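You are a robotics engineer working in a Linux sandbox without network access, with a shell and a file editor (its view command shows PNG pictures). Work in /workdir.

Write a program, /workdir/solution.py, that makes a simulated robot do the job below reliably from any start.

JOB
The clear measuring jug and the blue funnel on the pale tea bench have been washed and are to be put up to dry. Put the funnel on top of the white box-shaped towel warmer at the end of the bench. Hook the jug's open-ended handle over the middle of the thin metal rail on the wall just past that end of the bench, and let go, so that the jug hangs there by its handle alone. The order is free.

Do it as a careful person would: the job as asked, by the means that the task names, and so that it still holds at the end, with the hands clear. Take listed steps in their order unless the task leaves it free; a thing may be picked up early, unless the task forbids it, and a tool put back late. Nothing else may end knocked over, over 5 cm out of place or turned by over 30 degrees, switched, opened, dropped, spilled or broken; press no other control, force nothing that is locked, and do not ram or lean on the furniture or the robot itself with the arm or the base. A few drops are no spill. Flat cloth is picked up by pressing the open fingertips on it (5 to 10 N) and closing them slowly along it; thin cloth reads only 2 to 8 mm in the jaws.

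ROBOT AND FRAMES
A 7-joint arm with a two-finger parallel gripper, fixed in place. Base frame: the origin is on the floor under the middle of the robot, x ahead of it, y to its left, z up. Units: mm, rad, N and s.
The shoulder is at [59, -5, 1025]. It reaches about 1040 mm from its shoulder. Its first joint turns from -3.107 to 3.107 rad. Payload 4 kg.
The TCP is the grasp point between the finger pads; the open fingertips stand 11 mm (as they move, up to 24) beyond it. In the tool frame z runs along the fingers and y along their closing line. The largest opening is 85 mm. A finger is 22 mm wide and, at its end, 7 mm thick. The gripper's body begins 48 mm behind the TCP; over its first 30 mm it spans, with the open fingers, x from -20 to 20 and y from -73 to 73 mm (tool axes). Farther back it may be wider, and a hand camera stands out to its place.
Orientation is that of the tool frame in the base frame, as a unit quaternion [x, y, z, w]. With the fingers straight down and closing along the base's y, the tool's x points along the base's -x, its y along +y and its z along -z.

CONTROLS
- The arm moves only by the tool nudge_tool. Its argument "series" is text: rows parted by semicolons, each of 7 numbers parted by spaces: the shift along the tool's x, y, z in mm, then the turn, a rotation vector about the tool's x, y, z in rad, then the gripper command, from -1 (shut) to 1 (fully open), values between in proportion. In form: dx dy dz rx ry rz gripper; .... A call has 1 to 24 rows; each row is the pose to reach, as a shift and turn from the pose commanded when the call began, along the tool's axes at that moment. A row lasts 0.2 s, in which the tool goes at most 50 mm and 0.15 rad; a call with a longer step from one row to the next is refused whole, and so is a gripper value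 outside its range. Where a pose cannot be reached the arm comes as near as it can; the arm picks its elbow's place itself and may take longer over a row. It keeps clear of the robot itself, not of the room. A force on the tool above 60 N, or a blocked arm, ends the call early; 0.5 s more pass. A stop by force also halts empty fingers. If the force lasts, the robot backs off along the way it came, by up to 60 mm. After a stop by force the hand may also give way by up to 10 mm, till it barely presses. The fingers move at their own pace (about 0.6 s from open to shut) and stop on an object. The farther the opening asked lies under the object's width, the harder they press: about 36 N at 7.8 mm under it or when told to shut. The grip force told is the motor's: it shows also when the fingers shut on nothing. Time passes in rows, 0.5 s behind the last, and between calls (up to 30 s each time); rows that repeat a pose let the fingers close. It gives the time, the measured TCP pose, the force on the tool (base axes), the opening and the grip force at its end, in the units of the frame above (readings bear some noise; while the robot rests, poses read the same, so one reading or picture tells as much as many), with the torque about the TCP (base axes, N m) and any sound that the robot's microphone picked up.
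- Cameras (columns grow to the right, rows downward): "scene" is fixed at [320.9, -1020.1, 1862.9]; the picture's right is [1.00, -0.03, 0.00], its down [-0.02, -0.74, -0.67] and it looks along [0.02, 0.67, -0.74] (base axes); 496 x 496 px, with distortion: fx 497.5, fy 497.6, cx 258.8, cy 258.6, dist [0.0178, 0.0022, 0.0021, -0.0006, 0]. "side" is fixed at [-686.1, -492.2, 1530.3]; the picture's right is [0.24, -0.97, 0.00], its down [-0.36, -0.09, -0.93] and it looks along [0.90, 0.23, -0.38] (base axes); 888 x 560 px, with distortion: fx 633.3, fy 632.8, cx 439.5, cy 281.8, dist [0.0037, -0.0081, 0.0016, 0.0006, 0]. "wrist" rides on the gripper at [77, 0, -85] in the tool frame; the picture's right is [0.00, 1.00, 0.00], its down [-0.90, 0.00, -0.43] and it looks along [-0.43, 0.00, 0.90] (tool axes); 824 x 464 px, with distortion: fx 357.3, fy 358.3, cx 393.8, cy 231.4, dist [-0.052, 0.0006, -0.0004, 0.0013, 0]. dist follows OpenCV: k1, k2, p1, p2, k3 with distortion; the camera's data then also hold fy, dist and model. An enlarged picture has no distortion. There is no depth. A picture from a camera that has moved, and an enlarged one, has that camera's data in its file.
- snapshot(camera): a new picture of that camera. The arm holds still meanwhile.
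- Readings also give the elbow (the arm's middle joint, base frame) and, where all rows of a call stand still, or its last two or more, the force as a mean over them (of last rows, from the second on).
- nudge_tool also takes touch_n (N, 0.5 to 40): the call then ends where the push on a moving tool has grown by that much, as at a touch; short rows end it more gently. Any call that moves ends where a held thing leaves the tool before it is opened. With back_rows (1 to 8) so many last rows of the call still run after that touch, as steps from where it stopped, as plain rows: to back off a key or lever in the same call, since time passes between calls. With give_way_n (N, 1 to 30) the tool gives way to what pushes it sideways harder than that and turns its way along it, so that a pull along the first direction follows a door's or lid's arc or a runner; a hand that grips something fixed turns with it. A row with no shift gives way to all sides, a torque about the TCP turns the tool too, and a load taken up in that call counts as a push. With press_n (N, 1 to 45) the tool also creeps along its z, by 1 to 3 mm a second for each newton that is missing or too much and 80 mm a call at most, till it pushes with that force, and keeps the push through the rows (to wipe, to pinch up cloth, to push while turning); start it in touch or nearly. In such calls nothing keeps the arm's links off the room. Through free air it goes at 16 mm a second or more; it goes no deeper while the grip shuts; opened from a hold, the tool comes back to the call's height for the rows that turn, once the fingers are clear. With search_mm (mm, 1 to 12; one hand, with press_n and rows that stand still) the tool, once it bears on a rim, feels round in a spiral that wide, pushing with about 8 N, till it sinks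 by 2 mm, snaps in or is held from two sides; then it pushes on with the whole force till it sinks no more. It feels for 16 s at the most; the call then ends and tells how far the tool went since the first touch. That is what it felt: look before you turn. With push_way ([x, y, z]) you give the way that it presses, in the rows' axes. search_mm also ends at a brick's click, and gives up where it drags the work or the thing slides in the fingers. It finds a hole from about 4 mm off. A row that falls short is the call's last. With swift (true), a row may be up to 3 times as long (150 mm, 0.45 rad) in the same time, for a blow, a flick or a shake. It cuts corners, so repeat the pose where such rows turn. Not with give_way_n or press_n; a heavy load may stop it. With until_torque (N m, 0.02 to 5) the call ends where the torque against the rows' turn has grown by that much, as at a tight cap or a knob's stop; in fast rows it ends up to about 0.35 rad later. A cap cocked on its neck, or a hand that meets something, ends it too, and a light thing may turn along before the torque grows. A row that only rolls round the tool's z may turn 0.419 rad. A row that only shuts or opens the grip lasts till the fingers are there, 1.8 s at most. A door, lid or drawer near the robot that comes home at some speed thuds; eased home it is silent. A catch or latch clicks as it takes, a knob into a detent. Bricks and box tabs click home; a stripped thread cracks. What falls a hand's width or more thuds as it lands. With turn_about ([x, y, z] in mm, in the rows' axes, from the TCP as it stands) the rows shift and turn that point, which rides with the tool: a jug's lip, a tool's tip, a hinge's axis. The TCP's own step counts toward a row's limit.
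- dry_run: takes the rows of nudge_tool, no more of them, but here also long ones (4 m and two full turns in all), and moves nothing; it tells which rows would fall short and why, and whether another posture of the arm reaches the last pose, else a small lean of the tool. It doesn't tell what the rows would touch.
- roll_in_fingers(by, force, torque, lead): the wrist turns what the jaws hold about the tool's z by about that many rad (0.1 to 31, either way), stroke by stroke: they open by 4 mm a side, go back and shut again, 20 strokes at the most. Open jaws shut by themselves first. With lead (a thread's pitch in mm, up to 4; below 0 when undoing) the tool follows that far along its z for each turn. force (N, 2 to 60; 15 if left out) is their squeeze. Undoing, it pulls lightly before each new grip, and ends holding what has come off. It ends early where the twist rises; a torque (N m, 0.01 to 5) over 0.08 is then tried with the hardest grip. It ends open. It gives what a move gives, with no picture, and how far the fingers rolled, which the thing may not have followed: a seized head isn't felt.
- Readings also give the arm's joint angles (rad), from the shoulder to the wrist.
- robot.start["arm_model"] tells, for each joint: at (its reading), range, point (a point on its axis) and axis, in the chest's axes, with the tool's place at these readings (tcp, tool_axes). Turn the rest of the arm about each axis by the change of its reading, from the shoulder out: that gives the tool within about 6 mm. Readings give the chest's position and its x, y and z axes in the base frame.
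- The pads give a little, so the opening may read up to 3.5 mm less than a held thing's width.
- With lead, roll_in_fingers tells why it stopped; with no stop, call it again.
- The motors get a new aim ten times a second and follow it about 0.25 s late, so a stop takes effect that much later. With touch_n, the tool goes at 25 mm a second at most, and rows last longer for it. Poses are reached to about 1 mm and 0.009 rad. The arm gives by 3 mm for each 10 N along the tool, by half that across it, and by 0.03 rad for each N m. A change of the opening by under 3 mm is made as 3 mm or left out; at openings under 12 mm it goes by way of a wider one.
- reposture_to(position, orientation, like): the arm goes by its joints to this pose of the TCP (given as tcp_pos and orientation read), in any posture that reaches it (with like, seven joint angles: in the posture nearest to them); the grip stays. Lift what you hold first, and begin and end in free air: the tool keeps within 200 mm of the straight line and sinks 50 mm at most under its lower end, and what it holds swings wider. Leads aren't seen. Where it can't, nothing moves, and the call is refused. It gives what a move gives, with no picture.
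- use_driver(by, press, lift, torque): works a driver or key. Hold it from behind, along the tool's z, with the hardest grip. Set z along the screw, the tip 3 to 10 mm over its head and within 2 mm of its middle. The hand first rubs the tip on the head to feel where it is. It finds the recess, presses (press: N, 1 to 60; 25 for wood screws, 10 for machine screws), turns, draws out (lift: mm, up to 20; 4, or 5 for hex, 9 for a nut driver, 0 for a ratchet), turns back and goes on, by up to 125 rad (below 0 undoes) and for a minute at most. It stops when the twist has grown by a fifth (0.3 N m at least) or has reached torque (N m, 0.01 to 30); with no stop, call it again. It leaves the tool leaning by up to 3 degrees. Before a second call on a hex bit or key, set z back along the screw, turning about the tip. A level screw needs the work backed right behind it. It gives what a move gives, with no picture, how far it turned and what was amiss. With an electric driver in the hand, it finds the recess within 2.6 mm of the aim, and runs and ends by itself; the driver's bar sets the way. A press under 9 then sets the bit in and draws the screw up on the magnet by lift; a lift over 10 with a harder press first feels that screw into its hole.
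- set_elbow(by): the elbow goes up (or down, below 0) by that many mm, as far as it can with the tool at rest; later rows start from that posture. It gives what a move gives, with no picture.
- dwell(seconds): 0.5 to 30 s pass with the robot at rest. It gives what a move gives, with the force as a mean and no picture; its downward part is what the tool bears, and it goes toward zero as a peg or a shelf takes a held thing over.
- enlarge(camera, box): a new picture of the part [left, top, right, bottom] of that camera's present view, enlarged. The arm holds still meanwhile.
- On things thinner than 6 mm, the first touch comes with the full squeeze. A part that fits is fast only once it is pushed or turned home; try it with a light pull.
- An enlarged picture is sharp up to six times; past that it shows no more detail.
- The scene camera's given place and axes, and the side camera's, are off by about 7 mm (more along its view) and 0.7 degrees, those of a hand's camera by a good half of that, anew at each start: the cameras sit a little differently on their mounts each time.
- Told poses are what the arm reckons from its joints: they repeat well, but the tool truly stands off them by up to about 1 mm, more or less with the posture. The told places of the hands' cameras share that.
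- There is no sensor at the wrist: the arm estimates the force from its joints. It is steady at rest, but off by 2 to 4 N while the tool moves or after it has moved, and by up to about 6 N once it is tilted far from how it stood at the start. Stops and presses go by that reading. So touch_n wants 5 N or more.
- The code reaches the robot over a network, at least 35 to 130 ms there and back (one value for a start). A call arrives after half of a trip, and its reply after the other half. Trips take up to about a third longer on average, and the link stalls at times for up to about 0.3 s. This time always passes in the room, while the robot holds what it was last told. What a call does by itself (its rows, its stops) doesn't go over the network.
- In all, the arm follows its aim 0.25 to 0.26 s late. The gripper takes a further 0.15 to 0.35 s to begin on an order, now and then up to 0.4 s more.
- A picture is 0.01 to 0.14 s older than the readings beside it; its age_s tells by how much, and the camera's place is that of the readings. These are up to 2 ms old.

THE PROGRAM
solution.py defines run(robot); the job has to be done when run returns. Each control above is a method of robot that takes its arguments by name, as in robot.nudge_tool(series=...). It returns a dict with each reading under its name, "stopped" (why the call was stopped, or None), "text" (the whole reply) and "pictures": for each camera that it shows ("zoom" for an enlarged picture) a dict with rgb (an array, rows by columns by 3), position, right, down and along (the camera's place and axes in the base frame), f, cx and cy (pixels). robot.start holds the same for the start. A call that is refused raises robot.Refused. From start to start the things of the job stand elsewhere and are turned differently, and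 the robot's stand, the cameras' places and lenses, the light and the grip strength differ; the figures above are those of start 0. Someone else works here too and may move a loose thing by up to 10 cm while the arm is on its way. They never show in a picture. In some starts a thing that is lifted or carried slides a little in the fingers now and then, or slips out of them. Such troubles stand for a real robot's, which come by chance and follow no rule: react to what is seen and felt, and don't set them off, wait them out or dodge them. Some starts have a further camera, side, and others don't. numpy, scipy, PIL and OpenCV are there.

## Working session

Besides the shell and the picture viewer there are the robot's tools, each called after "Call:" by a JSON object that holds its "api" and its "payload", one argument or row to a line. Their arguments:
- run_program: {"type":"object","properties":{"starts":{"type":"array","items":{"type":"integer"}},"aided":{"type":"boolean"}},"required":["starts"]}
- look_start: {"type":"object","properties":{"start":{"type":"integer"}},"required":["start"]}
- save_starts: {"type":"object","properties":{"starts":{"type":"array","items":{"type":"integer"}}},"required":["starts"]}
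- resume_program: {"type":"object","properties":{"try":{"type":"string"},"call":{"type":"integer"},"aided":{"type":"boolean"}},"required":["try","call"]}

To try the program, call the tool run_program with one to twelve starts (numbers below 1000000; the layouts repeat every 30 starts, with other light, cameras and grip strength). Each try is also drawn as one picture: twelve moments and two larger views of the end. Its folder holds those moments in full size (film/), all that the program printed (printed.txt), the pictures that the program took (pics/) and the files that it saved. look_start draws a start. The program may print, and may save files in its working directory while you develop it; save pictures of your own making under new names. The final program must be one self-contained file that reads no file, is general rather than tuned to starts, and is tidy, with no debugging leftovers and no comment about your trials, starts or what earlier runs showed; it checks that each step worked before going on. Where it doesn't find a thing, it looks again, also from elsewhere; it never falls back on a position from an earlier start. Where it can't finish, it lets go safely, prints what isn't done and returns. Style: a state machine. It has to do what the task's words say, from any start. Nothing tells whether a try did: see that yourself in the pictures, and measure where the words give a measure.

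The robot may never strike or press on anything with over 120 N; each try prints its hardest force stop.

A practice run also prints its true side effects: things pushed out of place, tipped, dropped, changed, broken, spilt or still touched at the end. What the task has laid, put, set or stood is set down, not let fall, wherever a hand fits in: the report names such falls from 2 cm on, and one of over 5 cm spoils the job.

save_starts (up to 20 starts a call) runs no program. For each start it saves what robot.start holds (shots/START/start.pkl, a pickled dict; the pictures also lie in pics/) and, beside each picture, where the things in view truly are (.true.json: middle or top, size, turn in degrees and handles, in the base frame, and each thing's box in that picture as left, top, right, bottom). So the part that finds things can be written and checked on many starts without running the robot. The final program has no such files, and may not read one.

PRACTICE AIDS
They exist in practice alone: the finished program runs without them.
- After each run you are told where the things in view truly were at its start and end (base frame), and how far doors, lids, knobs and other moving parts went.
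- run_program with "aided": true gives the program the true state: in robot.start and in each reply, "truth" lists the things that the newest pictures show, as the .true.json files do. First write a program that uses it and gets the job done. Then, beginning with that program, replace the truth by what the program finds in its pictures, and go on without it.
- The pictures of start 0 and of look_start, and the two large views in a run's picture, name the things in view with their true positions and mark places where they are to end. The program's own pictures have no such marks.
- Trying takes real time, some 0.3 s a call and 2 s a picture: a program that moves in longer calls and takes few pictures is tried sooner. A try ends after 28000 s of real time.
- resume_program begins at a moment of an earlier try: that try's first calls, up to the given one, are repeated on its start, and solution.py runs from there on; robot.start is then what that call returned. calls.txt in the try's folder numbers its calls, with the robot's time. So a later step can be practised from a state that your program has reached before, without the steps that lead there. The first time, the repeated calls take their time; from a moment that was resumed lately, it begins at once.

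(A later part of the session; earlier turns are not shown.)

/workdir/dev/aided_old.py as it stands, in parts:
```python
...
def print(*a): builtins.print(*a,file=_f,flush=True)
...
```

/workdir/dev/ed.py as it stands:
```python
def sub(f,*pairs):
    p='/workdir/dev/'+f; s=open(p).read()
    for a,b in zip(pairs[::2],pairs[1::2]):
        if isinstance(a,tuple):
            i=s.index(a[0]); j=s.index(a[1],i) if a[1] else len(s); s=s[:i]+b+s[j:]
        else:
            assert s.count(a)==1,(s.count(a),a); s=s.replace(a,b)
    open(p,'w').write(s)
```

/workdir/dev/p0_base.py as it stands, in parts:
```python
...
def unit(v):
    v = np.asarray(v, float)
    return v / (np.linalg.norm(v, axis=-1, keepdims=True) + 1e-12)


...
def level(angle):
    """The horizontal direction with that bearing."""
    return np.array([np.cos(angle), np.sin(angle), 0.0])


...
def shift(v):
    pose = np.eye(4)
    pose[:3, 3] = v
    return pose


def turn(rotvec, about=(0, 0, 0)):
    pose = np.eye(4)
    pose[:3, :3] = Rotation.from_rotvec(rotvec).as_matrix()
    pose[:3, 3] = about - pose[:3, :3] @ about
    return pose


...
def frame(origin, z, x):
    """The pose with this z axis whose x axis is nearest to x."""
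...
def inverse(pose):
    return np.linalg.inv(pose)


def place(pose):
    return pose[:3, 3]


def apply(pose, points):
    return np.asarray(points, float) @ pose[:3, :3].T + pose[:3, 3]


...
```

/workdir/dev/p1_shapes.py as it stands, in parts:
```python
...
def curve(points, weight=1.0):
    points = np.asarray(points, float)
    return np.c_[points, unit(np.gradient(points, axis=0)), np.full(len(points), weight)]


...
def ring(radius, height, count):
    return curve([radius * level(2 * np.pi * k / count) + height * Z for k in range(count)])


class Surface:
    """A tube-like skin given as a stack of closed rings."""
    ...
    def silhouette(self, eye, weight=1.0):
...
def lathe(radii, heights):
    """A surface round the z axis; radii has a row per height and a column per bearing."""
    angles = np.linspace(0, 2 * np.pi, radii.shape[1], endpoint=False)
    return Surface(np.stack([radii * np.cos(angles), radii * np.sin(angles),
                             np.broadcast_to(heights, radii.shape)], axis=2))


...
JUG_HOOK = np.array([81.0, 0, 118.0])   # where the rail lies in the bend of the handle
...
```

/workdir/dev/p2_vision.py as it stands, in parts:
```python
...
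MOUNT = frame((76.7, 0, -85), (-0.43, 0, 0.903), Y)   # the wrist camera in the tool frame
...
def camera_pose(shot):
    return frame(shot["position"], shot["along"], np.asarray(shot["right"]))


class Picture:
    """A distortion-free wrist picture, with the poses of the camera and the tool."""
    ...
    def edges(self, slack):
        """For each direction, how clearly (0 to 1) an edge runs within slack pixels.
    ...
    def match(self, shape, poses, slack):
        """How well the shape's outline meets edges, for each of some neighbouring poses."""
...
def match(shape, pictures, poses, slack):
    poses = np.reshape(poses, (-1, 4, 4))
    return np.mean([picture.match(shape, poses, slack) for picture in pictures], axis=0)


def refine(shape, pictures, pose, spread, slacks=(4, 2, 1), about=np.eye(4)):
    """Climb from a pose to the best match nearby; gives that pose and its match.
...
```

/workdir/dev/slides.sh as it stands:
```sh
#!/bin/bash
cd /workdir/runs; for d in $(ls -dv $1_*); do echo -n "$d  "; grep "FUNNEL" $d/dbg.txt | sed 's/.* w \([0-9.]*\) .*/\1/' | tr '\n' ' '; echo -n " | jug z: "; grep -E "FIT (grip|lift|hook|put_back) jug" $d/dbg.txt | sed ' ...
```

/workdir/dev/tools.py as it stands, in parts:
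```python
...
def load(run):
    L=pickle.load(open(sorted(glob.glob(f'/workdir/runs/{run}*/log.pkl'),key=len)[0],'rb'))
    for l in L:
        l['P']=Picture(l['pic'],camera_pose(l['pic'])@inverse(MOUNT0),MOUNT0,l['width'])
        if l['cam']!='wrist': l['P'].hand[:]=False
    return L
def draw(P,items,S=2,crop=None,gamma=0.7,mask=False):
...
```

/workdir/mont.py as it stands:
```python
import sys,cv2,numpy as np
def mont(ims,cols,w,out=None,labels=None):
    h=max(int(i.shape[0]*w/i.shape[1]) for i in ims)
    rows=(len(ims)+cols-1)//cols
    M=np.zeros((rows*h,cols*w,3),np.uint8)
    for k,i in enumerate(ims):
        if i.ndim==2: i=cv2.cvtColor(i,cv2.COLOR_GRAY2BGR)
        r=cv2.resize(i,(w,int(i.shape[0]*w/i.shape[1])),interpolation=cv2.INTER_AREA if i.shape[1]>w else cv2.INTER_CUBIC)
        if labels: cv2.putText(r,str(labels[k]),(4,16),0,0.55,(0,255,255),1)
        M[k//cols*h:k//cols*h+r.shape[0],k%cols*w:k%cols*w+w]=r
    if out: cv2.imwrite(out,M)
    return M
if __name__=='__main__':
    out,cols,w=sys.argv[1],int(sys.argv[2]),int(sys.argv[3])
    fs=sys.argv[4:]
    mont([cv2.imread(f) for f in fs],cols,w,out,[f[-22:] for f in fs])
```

```bash
cd /workdir/dev && for s in 52 53 58; do grep -B2 -A1 REFUSED ../runs/023_start$s/dbg.txt | sed 's/  */ /g; s/\(\.[0-9][0-9]\)[0-9]*/\1/g; s/, .orientation.*//' | cut -c1-330; done; for r in 016 021; do grep -c REFUSED ../runs/${r}_*/dbg.txt | cut -d: -f2 | tr '\n' ' '; done; cat tools.py; python tools.py 023_start60 17 18 19 25
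```

```text
STATE find_warmer 21.8
 repos 26.2 [549.1, -80.5, 1278.1] [-0.14, -0.15, -0.0, 1.64, 0.08, 0.74, -0.09] w 85.2 F [2.2, -2.7, 0.2] dq 0.02
 REFUSED reposture_to it found no way there; nothing moved {'position': [402.91, -238.95, 1356.22], 'like': [-0.61, -0.24, 0.0, 1.39, -0.00, 1.14, 0.00]
 nudge 31.6 [459.6, -200.4, 1330.5] [-0.26, -0.22, 0.13, 1.49, 0.11, 1.0, -0.1] w 85.2 F [1.6, -2.3, -0.8] 
--
STATE next_thing 50.4
STATE locate 50.4
 REFUSED reposture_to it found no way there; nothing moved {'position': [227.84, -348.33, 1250.08], 'like': [-0.96, -0.22, 0.0, 1.57, 0.21, 1.20, -0.37]
 nudge 57.9 [365.5, -404.7, 1292.0] [-1.12, 0.02, 0.1, 1.36, -0.54, 1.16, 0.63] w 85.2 F [0.8, -3.1, 1.5] 
--
STATE locate 173.5
 repos 177.7 [499.8, -185.3, 1209.1] [-0.25, -0.14, 0.04, 1.77, 0.24, 0.73, -0.33] w 85.2 F [1.5, -3.9, 1.7] dq 0.05
 REFUSED reposture_to it found no way there; nothing moved {'position': [227.84, -348.33, 1250.08], 'like': [-0.96, -0.22, 0.0, 1.57, 0.21, 1.20, -0.37]
 nudge 183.1 [347.7, -315.3, 1232.2] [-0.49, -0.2, 0.16, 1.66, 0.28, 1.02, -0.41] w 85.2 F [1.7, -2.4, 0.7] 
STATE find_warmer 22.9
 repos 27.2 [499.2, -67.0, 1275.6] [-0.12, -0.28, -0.0, 1.74, 0.09, 0.75, -0.11] w 85.1 F [0.2, 0.0, -0.7] dq 0.01
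 REFUSED reposture_to it found no way there; nothing moved {'position': [397.41, -242.25, 1356.22], 'like': [-0.64, -0.24, 0.0, 1.39, -0.02, 1.14, 0.03]
 nudge 32.6 [449.9, -183.8, 1325.1] [-0.22, -0.27, 0.13, 1.54, 0.13, 0.99, -0.11] w 85.1 F [-0.1, 0.6, -0.4] 
STATE find_warmer 18.9
 repos 22.4 [525.1, -81.8, 1271.2] [-0.14, -0.21, -0.0, 1.72, 0.09, 0.71, -0.11] w 85.1 F [-0.2, -0.1, 0.5] dq 0.01
 REFUSED reposture_to it found no way there; nothing moved {'position': [394.31, -240.55, 1356.22], 'like': [-0.64, -0.25, 0.0, 1.40, -0.03, 1.14, 0.03]
 nudge 27.8 [456.8, -193.2, 1322.7] [-0.25, -0.24, 0.12, 1.53, 0.12, 0.97, -0.1] w 85.1 F [0.1, 0.7, -0.2] 
--
 FIT locate funnel_shape search 0.76/0.73 [ 194.4 -660.3 800.7] yaw -0.3 lean 0.0 in tool [-58.6 93.1 532. ] centre err [-0.4 -2.7 -1.2] 0.3s
 repos 110.1 [130.9, -393.6, 1064.0] [-1.65, -0.11, 0.04, 2.11, -0.6, 0.71, 0.93] w 84.8 F [0.4, -1.3, 0.4] dq 0.03
 REFUSED reposture_to it found no way there; nothing moved {'position': [229.09, -304.33, 1047.50], 'like': [-0.94, -0.22, 0.0, 2.19, 0.22, 0.67, -0.41]
 nudge 115.5 [169.8, -356.4, 1046.8] [-1.61, -0.14, -0.12, 2.13, -0.4, 0.71, 0.58] w 84.8 F [0.8, 0.8, 0.5] 
--
 FUNNEL in tool [-31.8 -4.1 17.8] tilt 0 w 18.2 [920.0, 1046.0]
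STATE carry_to_warmer 267.7
 REFUSED reposture_to it found no way there; nothing moved {'position': [189.92, -667.55, 1236.56], 'like': [-1.39, 0.21, -0.02, 1.66, 0.88, 0.03, -0.67]
 nudge 275.2 [173.7, -679.2, 1117.5] [-1.54, 0.36, -0.03, 1.75, 1.31, -0.24, -1.02] w 18.2 F [0.5, 1.3, -2.1] 
0 0 0 0 0 0 0 1 0 1 5 2 2 0 3 1 0 import pickle,cv2,numpy as np,glob,sys,time
sys.path.insert(0,'/workdir')
from mont import mont
for f in sorted(glob.glob('/workdir/dev/p[0-9]_*.py')): exec(compile(open(f).read(),f,'exec'),globals())
np.set_printoptions(suppress=True,precision=2,linewidth=160)
MOUNT0=frame([76.7,0,-85],[-0.43,0,0.903],Y)
def load(run):
    L=pickle.load(open(sorted(glob.glob(f'/workdir/runs/{run}*/log.pkl'),key=len)[0],'rb'))
    for l in L:
        l['P']=Picture(l['pic'],camera_pose(l['pic'])@inverse(MOUNT0),MOUNT0,l['width'])
        if l['cam']!='wrist': l['P'].hand[:]=False
    return L
def draw(P,items,S=2,crop=None,gamma=0.7,mask=False):
    a=np.clip((P.rgb[:,:,::-1]/255.)**gamma*255,0,255).astype(np.uint8)
    if mask: a[P.hand,2]=np.minimum(a[P.hand,2].astype(int)+60,255)
    a=cv2.resize(a,None,fx=S,fy=S,interpolation=cv2.INTER_CUBIC); allp=[]
    for k,(shape,pose) in enumerate(items):
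        o=shape(apply(inverse(pose),place(P.camera))); uv=(P.project(apply(pose,o[:,:3]))+.5)*S-.5; allp.append(uv)
        for q,w in zip(uv,o[:,6]):
            if abs(q).max()<1e4: cv2.circle(a,tuple(np.rint(q).astype(int)),1,[(0,200,0),(255,0,255),(255,0,0)][k%3] if w>0 else (0,0,255),-1)
    if crop=='auto':
        c=np.vstack(allp); lo=c.min(0)-20; hi=c.max(0)+20; m=(lo+hi)/2; h=(hi-lo).max()/2
        a=a[max(0,int(m[1]-h)):max(10,int(m[1]+h)),max(0,int(m[0]-h)):max(10,int(m[0]+h))]
    elif crop: a=a[crop[1]*S:crop[3]*S,crop[0]*S:crop[2]*S]
    return a
def calib(L,sp=(4,4,4,.005,.005,.005)):
    Ps=[]
    for l in L:
        if l['cam']=='wrist' and l['width']>84 and len(Ps)<4:
            P=Picture(l['pic'],np.eye(4),MOUNT0,85); P.edge_maps=l['P'].edge_maps; Ps.append(P)
    g=np.arange(-12,12.1,1.5); G=np.array([shift(v) for v in corners(g,g,g)])
    s=match(finger_shape,Ps,G,2)
    T,sc=refine(finger_shape,Ps,G[s.argmax()],[1.5,1.5,1.5,.004,.004,.004],(2,1,0,0),MOUNT0)
    m=inverse(T)@MOUNT0
    for l in L:
        if l['cam']=='wrist': l['P'].set_mount(m)
    return m,sc,T,Ps
def tjug(l,off=13.3):
    j=l['truth']['measuring jug']; u=level(j['yaw']*DEG); c=np.array(j['centre']); h=np.array(j['handles'][0])
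    th=np.arcsin((h-c)[2]/np.linalg.norm(h-c))-np.arctan2(7.5,80.3) if j['tilt']>1 else 0
    R=frame([0,0,0],Z,u)@turn(-th*Y)
    return shift(c+[0,0,.5*(th==0)])@R@shift([-off,0,-72.5])
def tfun(l):
    j=l['truth']['funnel']; return shift(np.array(j['centre'])-10*level(j['yaw']*DEG)-62*Z)
def twarm(l): return shift(l['truth']['towel warmer top']['top'])
def trail(l): return shift(l['truth']['cloth rail bar']['top']-9*Z)
def load2(run):
    L=pickle.load(open(f'/workdir/runs/{run}/log.pkl','rb'))
    for l in L: l['P']=Picture(l['pic'],camera_pose(l['pic'])@inverse(MOUNT),l['mount'],l['width'])
    return L
def show(run,idx,cols=3,w=640):
    L=load2(run)
    mont([draw(L[i]['P'],[(globals()[n],p) for n,p,s in L[i]['fits'][-2:]],1) for i in idx],cols,w,'/workdir/pics/m1.png',['%d %s %s'%(i,L[i]['tag'],[round(f[2],2) for f in L[i]['fits']]) for i in idx])
if __name__=='__main__': show(sys.argv[1],[int(a) for a in sys.argv[2:]])
```

View /workdir/pics/m1.png

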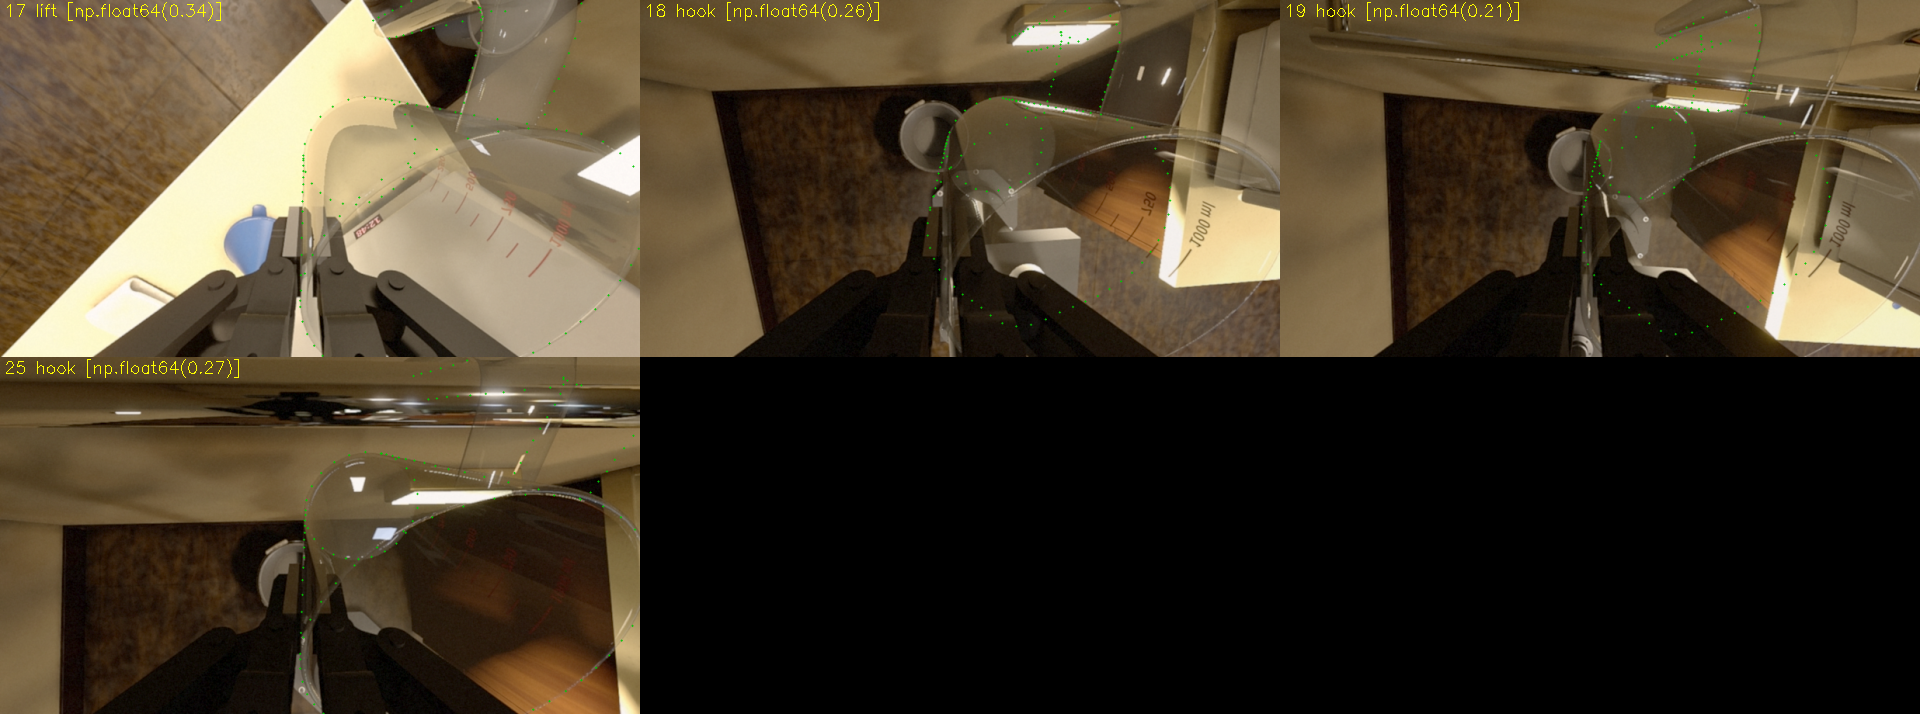

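```bash
cd /workdir/dev && sed -n '/STATE carry_to_warmer/,/STATE let_go/p' ../runs/023_start58/dbg.txt | sed 's/  */ /g; s/\(\.[0-9][0-9]\)[0-9]*/\1/g; s/, .orientation.*//' | grep -v PIC | cut -c1-200; grep -B8 "STATE carry_to_warmer" ../runs/023_start58/dbg.txt | grep nudge | cut -c1-150; grep -B2 -A1 "dq 0.53" ../runs/023_*/dbg.txt | cut -c1-180
```

```text
STATE carry_to_warmer 267.7
 REFUSED reposture_to it found no way there; nothing moved {'position': [189.92, -667.55, 1236.56], 'like': [-1.39, 0.21, -0.02, 1.66, 0.88, 0.03, -0.67]
 nudge 275.2 [173.7, -679.2, 1117.5] [-1.54, 0.36, -0.03, 1.75, 1.31, -0.24, -1.02] w 18.2 F [0.5, 1.3, -2.1] 
 nudge 280.6 [183.5, -677.5, 1204.1] [-1.39, 0.26, 0.03, 1.7, 1.11, -0.06, -0.88] w 18.2 F [1.1, -0.1, -1.9] 
 nudge 283.3 [190.1, -667.3, 1237.1] [-1.44, 0.22, -0.09, 1.67, 1.11, 0.05, -0.89] w 18.2 F [0.8, -0.2, -0.7] 
 repos 286.7 [282.2, -536.3, 1344.6] [-1.2, -0.03, -0.08, 1.52, 0.2, 0.51, -0.15] w 18.2 F [0.6, 0.6, -1.4] dq 0.06
 repos 288.4 [486.4, -504.2, 1293.3] [-0.89, 0.23, -0.02, 1.23, -0.0, 0.73, 0.02] w 17.5 F [1.5, 0.2, -1.8] dq 0.02
STATE set_down 288.4
 FUNNEL in tool [-32.9 -4.3 16.5] tilt 1 w 17.5 [1194.0, 1321.0]
 nudge 290.0 [486.2, -504.2, 1269.9] [-0.89, 0.23, -0.02, 1.3, -0.01, 0.67, 0.02] w 17.5 F [0.2, 0.2, -1.0] 
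 nudge 294.5 [486.4, -503.9, 1238.3] [-0.89, 0.22, -0.02, 1.4, -0.01, 0.56, 0.02] w 17.5 F [-0.2, 0.7, 1.5] stopped in row 18: the force on the tool changed by as much as was ask 
 FUNNEL in tool [-32.7 -4.1 16. ] tilt 0 w 17.5 [1140.0, 1265.0]
STATE let_go 294.5
    nudge 266.4 [173.4, -648.5, 985.5] [-1.62, 0.52, -0.03, 1.85, 1.32, -0.44, -0.94] w 18.2 F [-0.2, -0.8, -0.5]  
    nudge 267.7 [167.9, -645.9, 1019.0] [-1.64, 0.46, -0.04, 1.81, 1.56, -0.43, -1.21] w 18.2 F [1.2, 0.4, -0.7]  
../runs/023_start53/dbg.txt-    PIC 36 ('jug', [550.0, 201.0, 997.0], 1.0, 38) ('nel', [439.0, -501.0, 1202.0], 102.0, 0)
../runs/023_start53/dbg.txt-    repos 233.6 [337.1, -386.3, 1304.1] [-0.78, -0.04, 0.21, 1.29, -0.08, 1.23, 0.1] w 85.1 F [0.5, 0.8, 0.0]  dq 0.23
../runs/023_start53/dbg.txt:    repos 236.9 [301.8, -433.2, 1377.4] [-1.01, 0.01, 0.53, 1.25, -0.85, 1.33, 1.0] w 85.1 F [1.1, 1.8, 0.1]  dq 0.53
../runs/023_start53/dbg.txt-    PIC 37 ('jug', [550.0, 201.0, 997.0], 1.0, 38) ('nel', [439.0, -501.0, 1202.0], 102.0, 0)
```

```bash
cd /workdir/dev && cat > t20.py <<'EOF'
from tools import *
import os
D=[]
for f in sorted(glob.glob('/workdir/runs/0[12]*_start*/log.pkl')):
    run=f.split('/')[3]
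    if run[:3] in ('010','014','015','017','018','019','020'): continue
    L=pickle.load(open(f,'rb')); seq=[]; stand=None
    for l in L:
        fs=[x for x in l['fits'] if x[0]=='jug_shape']
        if not fs: continue
        if l['tag']=='approach':
            if seq: break
            stand=fs[-1][1]
        if l['tag'] in('grip','lift','hook','carry_to_rail'): seq.append(l)
    if seq: pickle.dump((stand,seq),open('/tmp/ih_%s.pkl'%run,'wb')); D.append((run,len(seq)))
print(len(D),sum(n for _,n in D))
EOF
python t20.py; cat > t21.py <<'EOF'
from tools import *
ims=[]
for run in sys.argv[1:]:
    stand,seq=pickle.load(open('/tmp/ih_%s.pkl'%run,'rb'))
    Ps=[Picture(l['pic'],np.eye(4),l['mount'],l['width']) for l in seq]
    E=np.mean([p.edges(0) for p in Ps],axis=0).max(axis=0)
    held=inverse(camera_pose(seq[0]['pic'])@inverse(MOUNT))@stand
    pose,sc=refine(jug_shape,Ps,held,(1,1,1,.01,.01,.01),(2,1),shift(120*Z)); print(sc,place(pose),Ps[0].rgb.shape,Ps[0].focal,[match(jug_shape,[p],pose,1)[0].round(2).item() for p in Ps])
    P=Ps[0]; P.rgb=np.repeat(E[...,None],3,2).astype(np.uint8)
    ims.append(draw(P,[(jug_shape,pose)],2,gamma=1))
cv2.imwrite('/workdir/pics/m2.png',np.vstack(ims))
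EOF
python t21.py 023_start60 023_start57
```

```text
55 388
0.2599731399409078 [  0.62  46.61 124.76] (460, 824, 3) 313.5 [0.32, 0.35, 0.33, 0.33, 0.21, 0.22, 0.27, 0.18, 0.22, 0.24, 0.25, 0.16]
0.31644305667472467 [ -0.24 -47.14 124.09] (460, 824, 3) 313.5 [0.37, 0.34, 0.35, 0.36, 0.3, 0.29, 0.3, 0.23]
```

View /workdir/pics/m2.png

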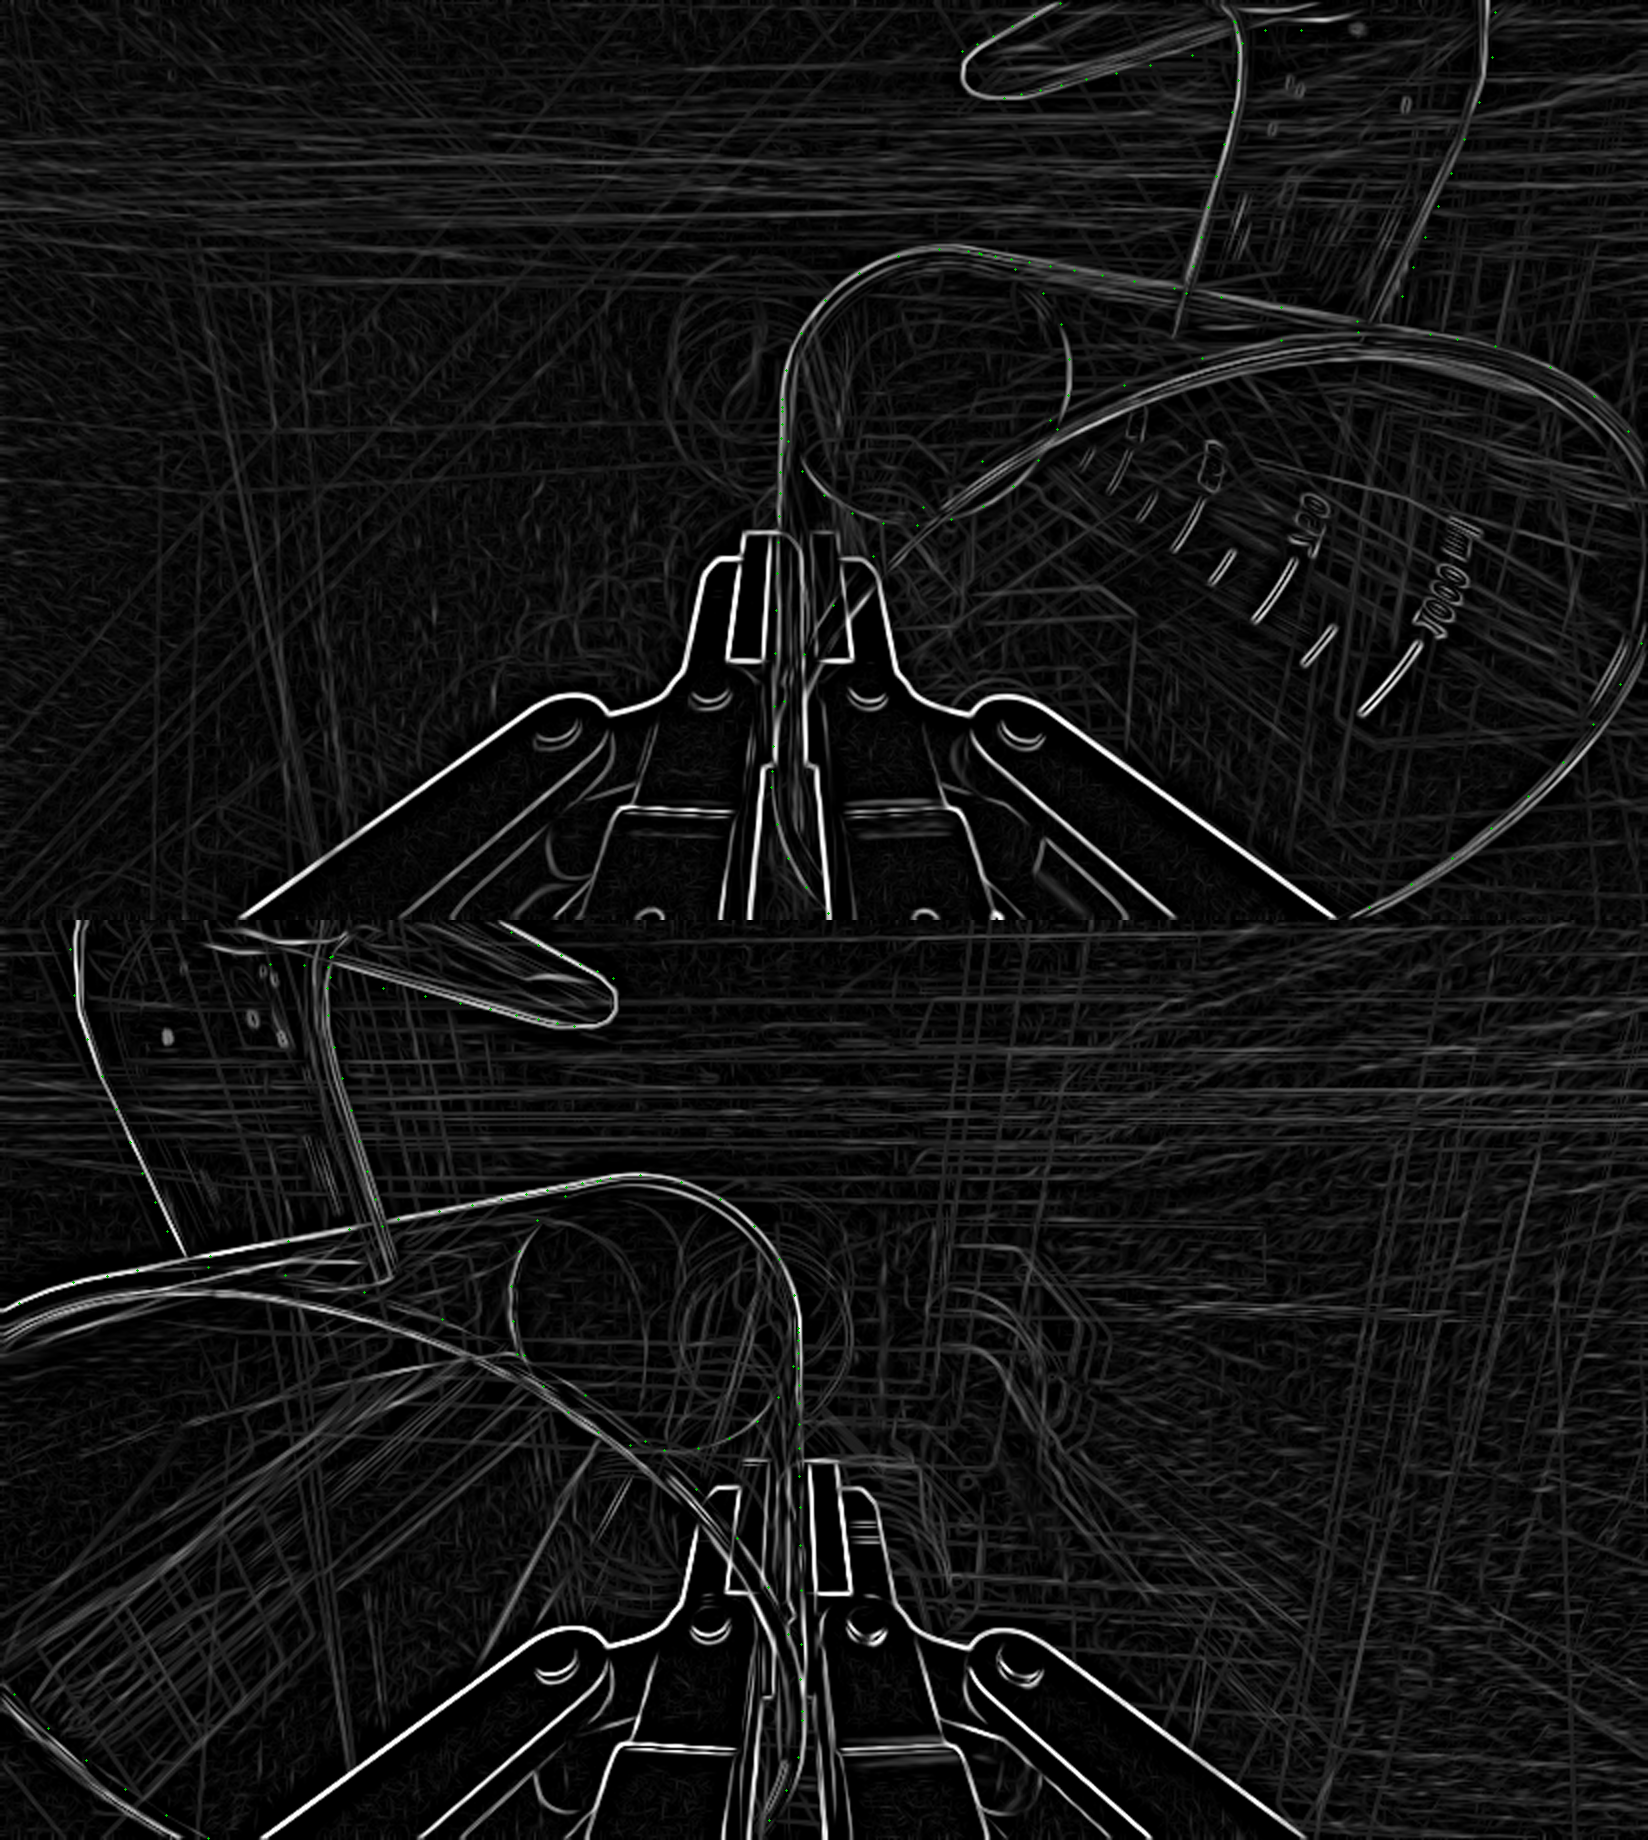

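```bash
cd /workdir/dev && cat > t22.py <<'EOF'
from tools import *
for f in sorted(glob.glob('/tmp/ih_*.pkl')):
    stand,seq=pickle.load(open(f,'rb')); R=[]
    for l in seq:
        T=inverse(camera_pose(l['pic'])@inverse(MOUNT)); j=l['truth']['measuring jug']
        R.append(np.r_[apply(T,j['centre']),apply(T,j['handles'][0]),l['width']])
    R=np.array(R); d=np.diff(R,axis=0)
    ev=[(i+1,seq[i+1]['tag'],d[i].round(1).tolist()) for i in range(len(d)) if np.abs(d[i]).max()>2.5]
    if ev: print(f[8:-4],len(seq),R[0].round().tolist(),*ev,sep='\n     ')
EOF
python t22.py
```

```text
011_start1
     6
     [14.0, 53.0, 52.0, 95.0, 56.0, 45.0, 5.0]
     (1, 'lift', [0.5, 0.5, 3.1, -0.5, 3.9, 2.3, -0.4])
     (3, 'hook', [-1.3, 1.3, 2.5, -1.6, 7.7, 4.1, -1.2])
011_start5
     6
     [15.0, 52.0, 49.0, 95.0, 51.0, 43.0, 5.0]
     (2, 'hook', [-0.9, -3.3, 2.8, -2.5, -17.9, 1.3, -2.1])
     (3, 'hook', [-0.0, 0.6, 2.6, -0.5, 0.1, 3.2, 0.0])
     (5, 'hook', [-1.1, 0.5, 5.0, -0.8, -0.5, 6.5, -0.3])
012_start10
     6
     [14.0, -52.0, 51.0, 94.0, -51.0, 44.0, 5.0]
     (1, 'lift', [-0.0, 1.5, 5.7, 0.1, 5.9, 5.4, -0.4])
     (5, 'hook', [1.4, 0.2, -0.6, 1.7, 0.5, -4.0, 0.0])
012_start12
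     6
     [14.0, -52.0, 49.0, 94.0, -52.0, 42.0, 5.0]
     (2, 'hook', [-0.4, 2.8, 3.4, -0.6, 15.5, 3.2, -1.7])
012_start14
     6
     [15.0, -52.0, 51.0, 95.0, -54.0, 44.0, 5.0]
     (2, 'hook', [-4.9, -0.3, 0.3, -4.3, -1.3, 10.8, 0.0])
012_start16
     6
     [13.0, -51.0, 50.0, 94.0, -50.0, 43.0, 5.0]
     (2, 'hook', [1.5, 1.3, -0.2, 0.8, 6.1, -3.8, -0.5])
012_start4
     6
     [14.0, 52.0, 52.0, 95.0, 54.0, 44.0, 5.0]
     (2, 'hook', [1.0, 1.3, 3.3, 0.3, 5.7, 3.8, -0.3])
     (3, 'hook', [-1.8, 1.9, 5.9, -1.7, 11.3, 9.3, -1.7])
012_start6
     6
     [14.0, -51.0, 52.0, 95.0, -51.0, 45.0, 5.0]
     (2, 'hook', [-10.7, 6.2, 15.8, -17.9, 41.4, 26.4, 0.0])
012_start8
     6
     [15.0, -51.0, 51.0, 95.0, -53.0, 44.0, 5.0]
     (2, 'hook', [-1.0, -1.4, 4.6, -0.6, -6.1, 5.0, -0.3])
     (3, 'hook', [-1.1, -0.0, 1.7, -0.7, -4.6, 2.2, -0.6])
013_start18
     6
     [15.0, -52.0, 51.0, 95.0, -54.0, 44.0, 5.0]
     (2, 'hook', [-0.6, -1.1, 2.7, -1.1, -6.7, 3.2, -0.4])
013_start21
     6
     [14.0, -53.0, 48.0, 95.0, -53.0, 41.0, 5.0]
     (1, 'lift', [-0.2, 1.6, 4.5, -0.4, 8.5, 4.0, -0.5])
     (2, 'hook', [1.2, 0.7, -0.2, 0.0, 6.7, 0.7, -0.9])
013_start24
     6
     [14.0, -53.0, 49.0, 93.0, -54.0, 42.0, 5.0]
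     (2, 'hook', [0.6, 1.6, 0.4, -0.6, 8.0, -1.2, -0.4])
013_start25
     6
     [15.0, -53.0, 50.0, 95.0, -54.0, 43.0, 5.0]
     (2, 'hook', [-0.5, -1.4, 9.4, -1.4, -11.1, 10.7, -0.7])
013_start26
     6
     [14.0, -53.0, 52.0, 94.0, -54.0, 45.0, 5.0]
     (1, 'lift', [-0.1, 1.0, 2.0, -0.0, -3.2, 3.2, 0.0])
     (2, 'hook', [-0.5, -1.8, 1.3, -0.5, -7.4, 1.4, -0.8])
     (4, 'hook', [-0.9, -0.5, 0.8, -0.9, -4.7, 1.2, -0.9])
013_start6
     6
     [15.0, -51.0, 51.0, 95.0, -51.0, 44.0, 5.0]
     (2, 'hook', [-8.2, 6.0, 11.2, -18.0, 42.5, 20.2, 0.0])
013_start8
     6
     [15.0, -52.0, 51.0, 95.0, -53.0, 44.0, 5.0]
     (1, 'lift', [0.2, -0.9, 5.5, -0.5, -8.3, 5.2, -0.3])
     (2, 'hook', [-0.8, -2.1, 5.6, -2.0, -9.2, 6.9, -1.7])
     (3, 'hook', [-0.5, 0.6, 5.4, -0.3, -0.1, 6.7, 0.0])
016_start24
     8
     [14.0, -53.0, 51.0, 94.0, -54.0, 44.0, 5.0]
     (4, 'hook', [-0.2, 0.6, 0.2, 0.5, 4.5, 0.1, 0.0])
016_start25
     8
     [15.0, -53.0, 50.0, 95.0, -56.0, 43.0, 5.0]
     (4, 'hook', [-0.2, -0.6, 3.2, -1.1, -8.8, 5.0, -0.7])
016_start26
     8
     [15.0, -52.0, 51.0, 95.0, -54.0, 44.0, 5.0]
     (4, 'hook', [-1.2, -2.1, 3.7, -3.3, -14.8, 4.2, -1.7])
     (6, 'hook', [0.8, -0.3, 3.4, 0.1, -1.4, 3.9, -0.5])
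016_start27
     8
     [14.0, -52.0, 51.0, 95.0, -53.0, 44.0, 5.0]
     (4, 'hook', [-4.2, 1.7, 3.1, -4.4, 14.8, 9.4, -1.0])
016_start4
     8
     [13.0, 52.0, 50.0, 94.0, 54.0, 43.0, 5.0]
     (1, 'lift', [0.1, 0.2, 1.8, -0.1, -0.8, 2.9, 0.0])
     (4, 'hook', [-0.3, 1.3, 6.9, -0.3, 8.1, 8.5, -0.3])
     (5, 'hook', [0.1, 1.0, 1.2, -1.0, 4.5, 2.0, -0.6])
     (7, 'hook', [1.4, 1.2, 1.2, 0.5, 3.7, 0.5, -0.7])
021_start35
     8
     [16.0, 53.0, 50.0, 96.0, 57.0, 43.0, 5.0]
     (4, 'hook', [-1.3, 1.7, 4.8, -3.7, 13.8, 7.2, -2.1])
021_start37
     8
     [14.0, 51.0, 51.0, 94.0, 49.0, 44.0, 5.0]
     (4, 'hook', [-1.2, -1.8, 1.3, -2.6, -14.9, 0.0, -1.9])
021_start38
     8
     [13.0, -54.0, 52.0, 94.0, -53.0, 45.0, 5.0]
     (4, 'hook', [0.1, 1.1, 2.2, -0.7, 5.9, 1.2, -0.5])
     (5, 'hook', [-0.8, -0.3, 0.3, -0.3, 4.9, 1.4, -0.5])
021_start39
     8
     [14.0, -51.0, 49.0, 95.0, -51.0, 42.0, 5.0]
     (3, 'lift', [0.3, 1.3, 2.8, -0.2, 4.9, 2.3, 0.0])
     (4, 'hook', [-1.8, -0.5, 7.7, -2.2, 11.8, 7.1, -2.1])
023_start54
     8
     [14.0, -52.0, 51.0, 95.0, -53.0, 44.0, 5.0]
     (4, 'hook', [-0.9, 1.2, 4.7, -0.4, 6.8, 4.9, -0.2])
023_start61
     8
     [14.0, 53.0, 51.0, 94.0, 53.0, 44.0, 5.0]
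     (3, 'lift', [0.2, 0.6, 4.2, 0.0, 2.7, 4.0, 0.0])
```

```bash
cd /workdir/dev && cat > t23.py <<'EOF'
from tools import *
# reference in-hand poses and averaged edge maps per no-slide segment
REF={}; SEG=[]
for f in sorted(glob.glob('/tmp/ih_*.pkl')):
    stand,seq=pickle.load(open(f,'rb')); R=[]
    for l in seq:
        T=inverse(camera_pose(l['pic'])@inverse(MOUNT)); j=l['truth']['measuring jug']
        R.append(np.r_[apply(T,j['centre']),apply(T,j['handles'][0]),10*l['width']])
    R=np.array(R); cuts=[0]+[i+1 for i,d in enumerate(np.diff(R,axis=0)) if np.abs(d).max()>1.8]+[len(R)]
    ref=[]
    for a,b in zip(cuts,cuts[1:]):
        r=R[a:b].mean(0); c,h=r[:3],r[3:6]
        x=unit(h-c); y=unit(np.cross(-Z,x)); P=frame(c,np.cross(x,y),x)@turn(np.arctan2(7.3,80.3)*Y)@shift((-13.3,0,-72.5))
        Ps=[Picture(l['pic'],np.eye(4),l['mount'],l['width']) for l in seq[a:b]]
        Q=copy.copy(Ps[0]); Q.edge_maps={0:np.mean([p.edges(0) for p in Ps],axis=0).astype(np.uint8)}
        pose,sc=refine(jug_shape,[Q],P,(1,1,1,.008,.008,.01),(2,1),shift(120*Z))
        ref+=[(P,pose)]*(b-a)
        if b-a>=5: Q.edge_maps={0:Q.edge_maps[0]}; SEG.append((Q,pose))
    REF[f]=ref
pickle.dump(REF,open('/tmp/ref.pkl','wb')); pickle.dump(SEG,open('/tmp/seg.pkl','wb')); print(len(SEG),[int(np.sign(p[1,3])) for q,p in SEG])
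d=np.array([apply(b,JUG_HOOK)-apply(a,JUG_HOOK) for r in REF.values() for a,b in r]); print(d.mean(0),d.std(0),np.abs(d).max(0))
EOF
python t23.py
cat > t24.py <<'EOF'
from tools import *
SEG=pickle.load(open('/tmp/seg.pkl','rb'))
for q,_ in SEG: q.edges(1); q.edge_maps={1:q.edge_maps[1],0:None}
p=dict(rb=50,rt=60,rim=59,zrim=145,sp=13,spw=.33,base=50,zbase=2,hw=11.7,ht=5.8,hx=94,hz=136,hr=14,tip=26,hw2=11.7,ht2=5.8)
step=dict.fromkeys(p,.4); step.update(spw=.02,hr=1,tip=1,sp=1,zbase=1)
def parts(p):
    a=np.linspace(-np.pi,np.pi,120,endpoint=False); z=np.linspace(2,140,24)[:,None]
    lip=p['sp']*np.exp(-(a/p['spw'])**2)
    body=lathe(p['rb']+(p['rt']-p['rb'])*z/145+lip*np.clip(1-(145-z)/42,0,1)**2,z)
    rim=curve([(p['rim']+l)*level(b+np.pi)+p['zrim']*Z for l,b in zip(lip,a)])
    base=ring(p['base'],p['zbase'],30)
    hx,hz,hr=p['hx'],p['hz'],p['hr']
    sp=np.vstack([np.linspace((61,0,hz),(hx-hr,0,hz),14,endpoint=False),[(hx-hr+hr*np.sin(t),0,hz-hr+hr*np.cos(t)) for t in np.linspace(0,np.pi/2,10)],np.linspace((hx,0,112),(hx,0,p['tip']+8),12),[(hx,0,p['tip']+k) for k in (5,3,1.5,.5)]])
    s=np.r_[np.ones(36),[np.sqrt(1-(1-k/6)**2) for k in (5,3,1.5,.5)]][:,None,None]
    u=np.r_[np.zeros(24),np.linspace(0.1,1,12),np.ones(4)][:,None,None]
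    sp=curve(sp)[:,None]; an=np.linspace(0,2*np.pi,24,endpoint=False)[:,None]
    h=Surface(sp[...,:3]+s*((p['hw']*(1-u)+p['hw2']*u)*np.cos(an)*Y+(p['ht']*(1-u)+p['ht2']*u)*np.sin(an)*np.cross(sp[...,3:6],Y)))
    return rim,base,body,h
def mk(p):
    rim,base,body,h=parts(p)
    return lambda eye: np.vstack([rim,base,body.silhouette(eye),h.silhouette(eye)])
if __name__=='__main__':
    poses=[s[1] for s in SEG]
    def total(p): sh=mk(p); return np.mean([match(sh,[q],P,1)[0] for (q,_),P in zip(SEG,poses)])
    for it in range(7):
        for k in p:
            c=[dict(p,**{k:p[k]+m*step[k]}) for m in (0,-3,-2,-1,-.5,.5,1,2,3)]; p=max(c,key=total)
        sh=mk(p); poses=[refine(sh,[q],P,(.5,.5,.5,.005,.005,.005),(1,1),shift(120*Z))[0] for (q,_),P in zip(SEG,poses)]
        print(round(total(p),3),{k:round(v,2) for k,v in p.items()},flush=True)
    pickle.dump((p,poses),open('/tmp/par.pkl','wb'))
    ims=[]
    for sgn in (1,-1):
        i=[k for k,P in enumerate(poses) if np.sign(P[1,3])==sgn][-1]; q=SEG[i][0]; q.rgb=np.repeat(q.edges(1).max(0)[...,None],3,2)
        ims.append(draw(q,[(sh,poses[i])],1,gamma=1))
    cv2.imwrite('/workdir/pics/m2.png',np.vstack(ims))
EOF
python t24.py
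```

```text
29 [-1, 1, 1, -1, 1, -1, -1, -1, -1, -1, -1, -1, -1, 1, 1, 1, -1, 1, 1, -1, -1, -1, -1, -1, -1, -1, 1, 1, 1]
[ 0.23 -0.36 -0.16] [0.65 1.25 0.83] [2.4  4.7  2.87]
0.29 {'rb': 49.8, 'rt': 59.8, 'rim': 60.2, 'zrim': 144.8, 'sp': 13, 'spw': 0.39, 'base': 50.2, 'zbase': 1, 'hw': 10.5, 'ht': 5.4, 'hx': 94.2, 'hz': 137.2, 'hr': 17, 'tip': 26, 'hw2': 10.9, 'ht2': 6.0}
0.297 {'rb': 49.8, 'rt': 59.8, 'rim': 60.2, 'zrim': 144.8, 'sp': 13, 'spw': 0.39, 'base': 50.2, 'zbase': 1, 'hw': 10.7, 'ht': 5.2, 'hx': 94.2, 'hz': 137.2, 'hr': 17.5, 'tip': 26, 'hw2': 10.1, 'ht2': 6.0}
0.297 {'rb': 49.8, 'rt': 59.8, 'rim': 60.2, 'zrim': 144.8, 'sp': 16, 'spw': 0.33, 'base': 50.2, 'zbase': 1, 'hw': 10.7, 'ht': 5.2, 'hx': 94.2, 'hz': 137.2, 'hr': 17.5, 'tip': 26, 'hw2': 10.1, 'ht2': 6.0}
0.297 {'rb': 49.8, 'rt': 59.8, 'rim': 60.2, 'zrim': 144.8, 'sp': 16, 'spw': 0.27, 'base': 50.2, 'zbase': 1, 'hw': 10.7, 'ht': 5.2, 'hx': 94.2, 'hz': 137.2, 'hr': 17.5, 'tip': 26, 'hw2': 10.1, 'ht2': 6.0}
0.298 {'rb': 49.8, 'rt': 59.8, 'rim': 60.2, 'zrim': 144.8, 'sp': 16, 'spw': 0.33, 'base': 50.2, 'zbase': 1, 'hw': 10.7, 'ht': 5.2, 'hx': 94.2, 'hz': 137.2, 'hr': 17.5, 'tip': 26, 'hw2': 10.1, 'ht2': 6.0}
0.299 {'rb': 49.8, 'rt': 59.8, 'rim': 60.2, 'zrim': 144.8, 'sp': 16, 'spw': 0.33, 'base': 50.2, 'zbase': 1, 'hw': 10.7, 'ht': 5.2, 'hx': 94.2, 'hz': 137.2, 'hr': 17.5, 'tip': 26, 'hw2': 10.1, 'ht2': 6.0}
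0.299 {'rb': 49.8, 'rt': 59.8, 'rim': 60.2, 'zrim': 144.8, 'sp': 16, 'spw': 0.33, 'base': 50.2, 'zbase': 1, 'hw': 10.7, 'ht': 5.2, 'hx': 94.2, 'hz': 137.2, 'hr': 17.5, 'tip': 26, 'hw2': 10.1, 'ht2': 6.0}
```

View /workdir/pics/m2.png

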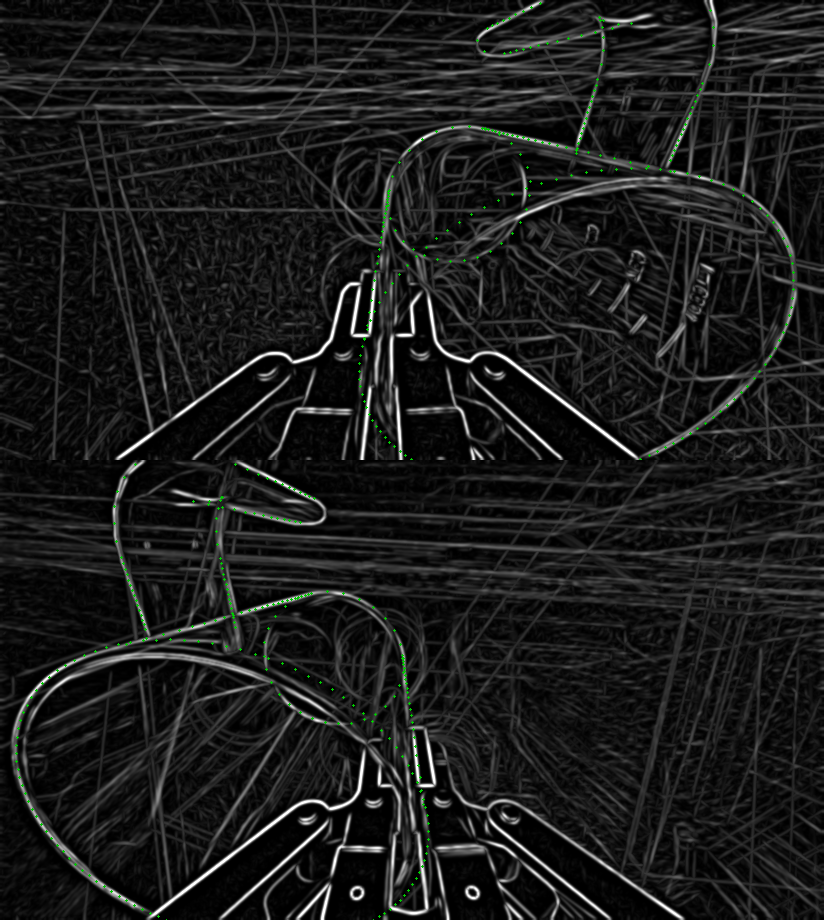

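```bash
cd /workdir/dev && python - <<'EOF'
from ed import sub
sub('t24.py',"hw=11.7,ht=5.8,hx=94,hz=136,hr=14,tip=26,hw2=11.7,ht2=5.8)","hw=10.7,ht=5.5,hx=94,hz=137,hr=17,tip=26,hw2=10.5,ht2=6,inner=56.5,zin=144.5)",
"    base=ring(","    rim=np.vstack([rim,curve([(p['inner']+l)*level(b+np.pi)+p['zin']*Z for l,b in zip(lip,a)])])\n    base=ring(",
"    for it in range(7):\n","""    best=[]
    for R in (57,58,59,60):
        for t in (2,2.7,3.4,4.1):
            c=dict(p,rt=R,rim=R,inner=R-t); sh=mk(c); res=[refine(sh,[q],P,(1,1,1,.01,.01,.01),(1,1),shift(120*Z)) for (q,_),P in zip(SEG,poses)]
            best.append((np.mean([r[1] for r in res]),c,[r[0] for r in res])); print(R,t,round(best[-1][0],3),end='; ',flush=True)
    _,p,poses=max(best,key=lambda b:b[0])
    for it in range(5):
""")
EOF
python t24.py
```

```text
57 2 0.226; 57 2.7 0.225; 57 3.4 0.222; 57 4.1 0.221; 58 2 0.236; 58 2.7 0.233; 58 3.4 0.234; 58 4.1 0.233; 59 2 0.244; 59 2.7 0.241; 59 3.4 0.239; 59 4.1 0.239; 60 2 0.243; 60 2.7 0.241; 60 3.4 0.24; 60 4.1 0.239; 0.266 {'rb': 50.0, 'rt': 59.0, 'rim': 59.0, 'zrim': 145.0, 'sp': 13, 'spw': 0.33, 'base': 50.0, 'zbase': 0, 'hw': 10.7, 'ht': 5.5, 'hx': 94.0, 'hz': 137.0, 'hr': 17, 'tip': 26, 'hw2': 10.1, 'ht2': 6.0, 'inner': 57.0, 'zin': 145.7}
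0.268 {'rb': 50.0, 'rt': 59.0, 'rim': 59.0, 'zrim': 145.0, 'sp': 13, 'spw': 0.37, 'base': 50.0, 'zbase': 0, 'hw': 10.7, 'ht': 5.5, 'hx': 94.0, 'hz': 137.0, 'hr': 17, 'tip': 26, 'hw2': 9.9, 'ht2': 6.0, 'inner': 57.0, 'zin': 145.7}
0.269 {'rb': 50.0, 'rt': 59.0, 'rim': 59.0, 'zrim': 145.0, 'sp': 10, 'spw': 0.37, 'base': 50.0, 'zbase': 0, 'hw': 10.7, 'ht': 5.5, 'hx': 94.0, 'hz': 137.0, 'hr': 17, 'tip': 26, 'hw2': 9.9, 'ht2': 6.0, 'inner': 57.0, 'zin': 145.7}
0.269 {'rb': 50.0, 'rt': 59.0, 'rim': 59.0, 'zrim': 145.0, 'sp': 7, 'spw': 0.37, 'base': 50.0, 'zbase': 0, 'hw': 10.7, 'ht': 5.5, 'hx': 94.0, 'hz': 137.0, 'hr': 17, 'tip': 26, 'hw2': 9.9, 'ht2': 6.0, 'inner': 57.0, 'zin': 145.7}
0.269 {'rb': 50.0, 'rt': 59.0, 'rim': 59.0, 'zrim': 145.0, 'sp': 7.5, 'spw': 0.37, 'base': 50.0, 'zbase': 0, 'hw': 10.7, 'ht': 5.5, 'hx': 94.0, 'hz': 137.0, 'hr': 17, 'tip': 26, 'hw2': 9.9, 'ht2': 6.0, 'inner': 57.0, 'zin': 145.7}
```

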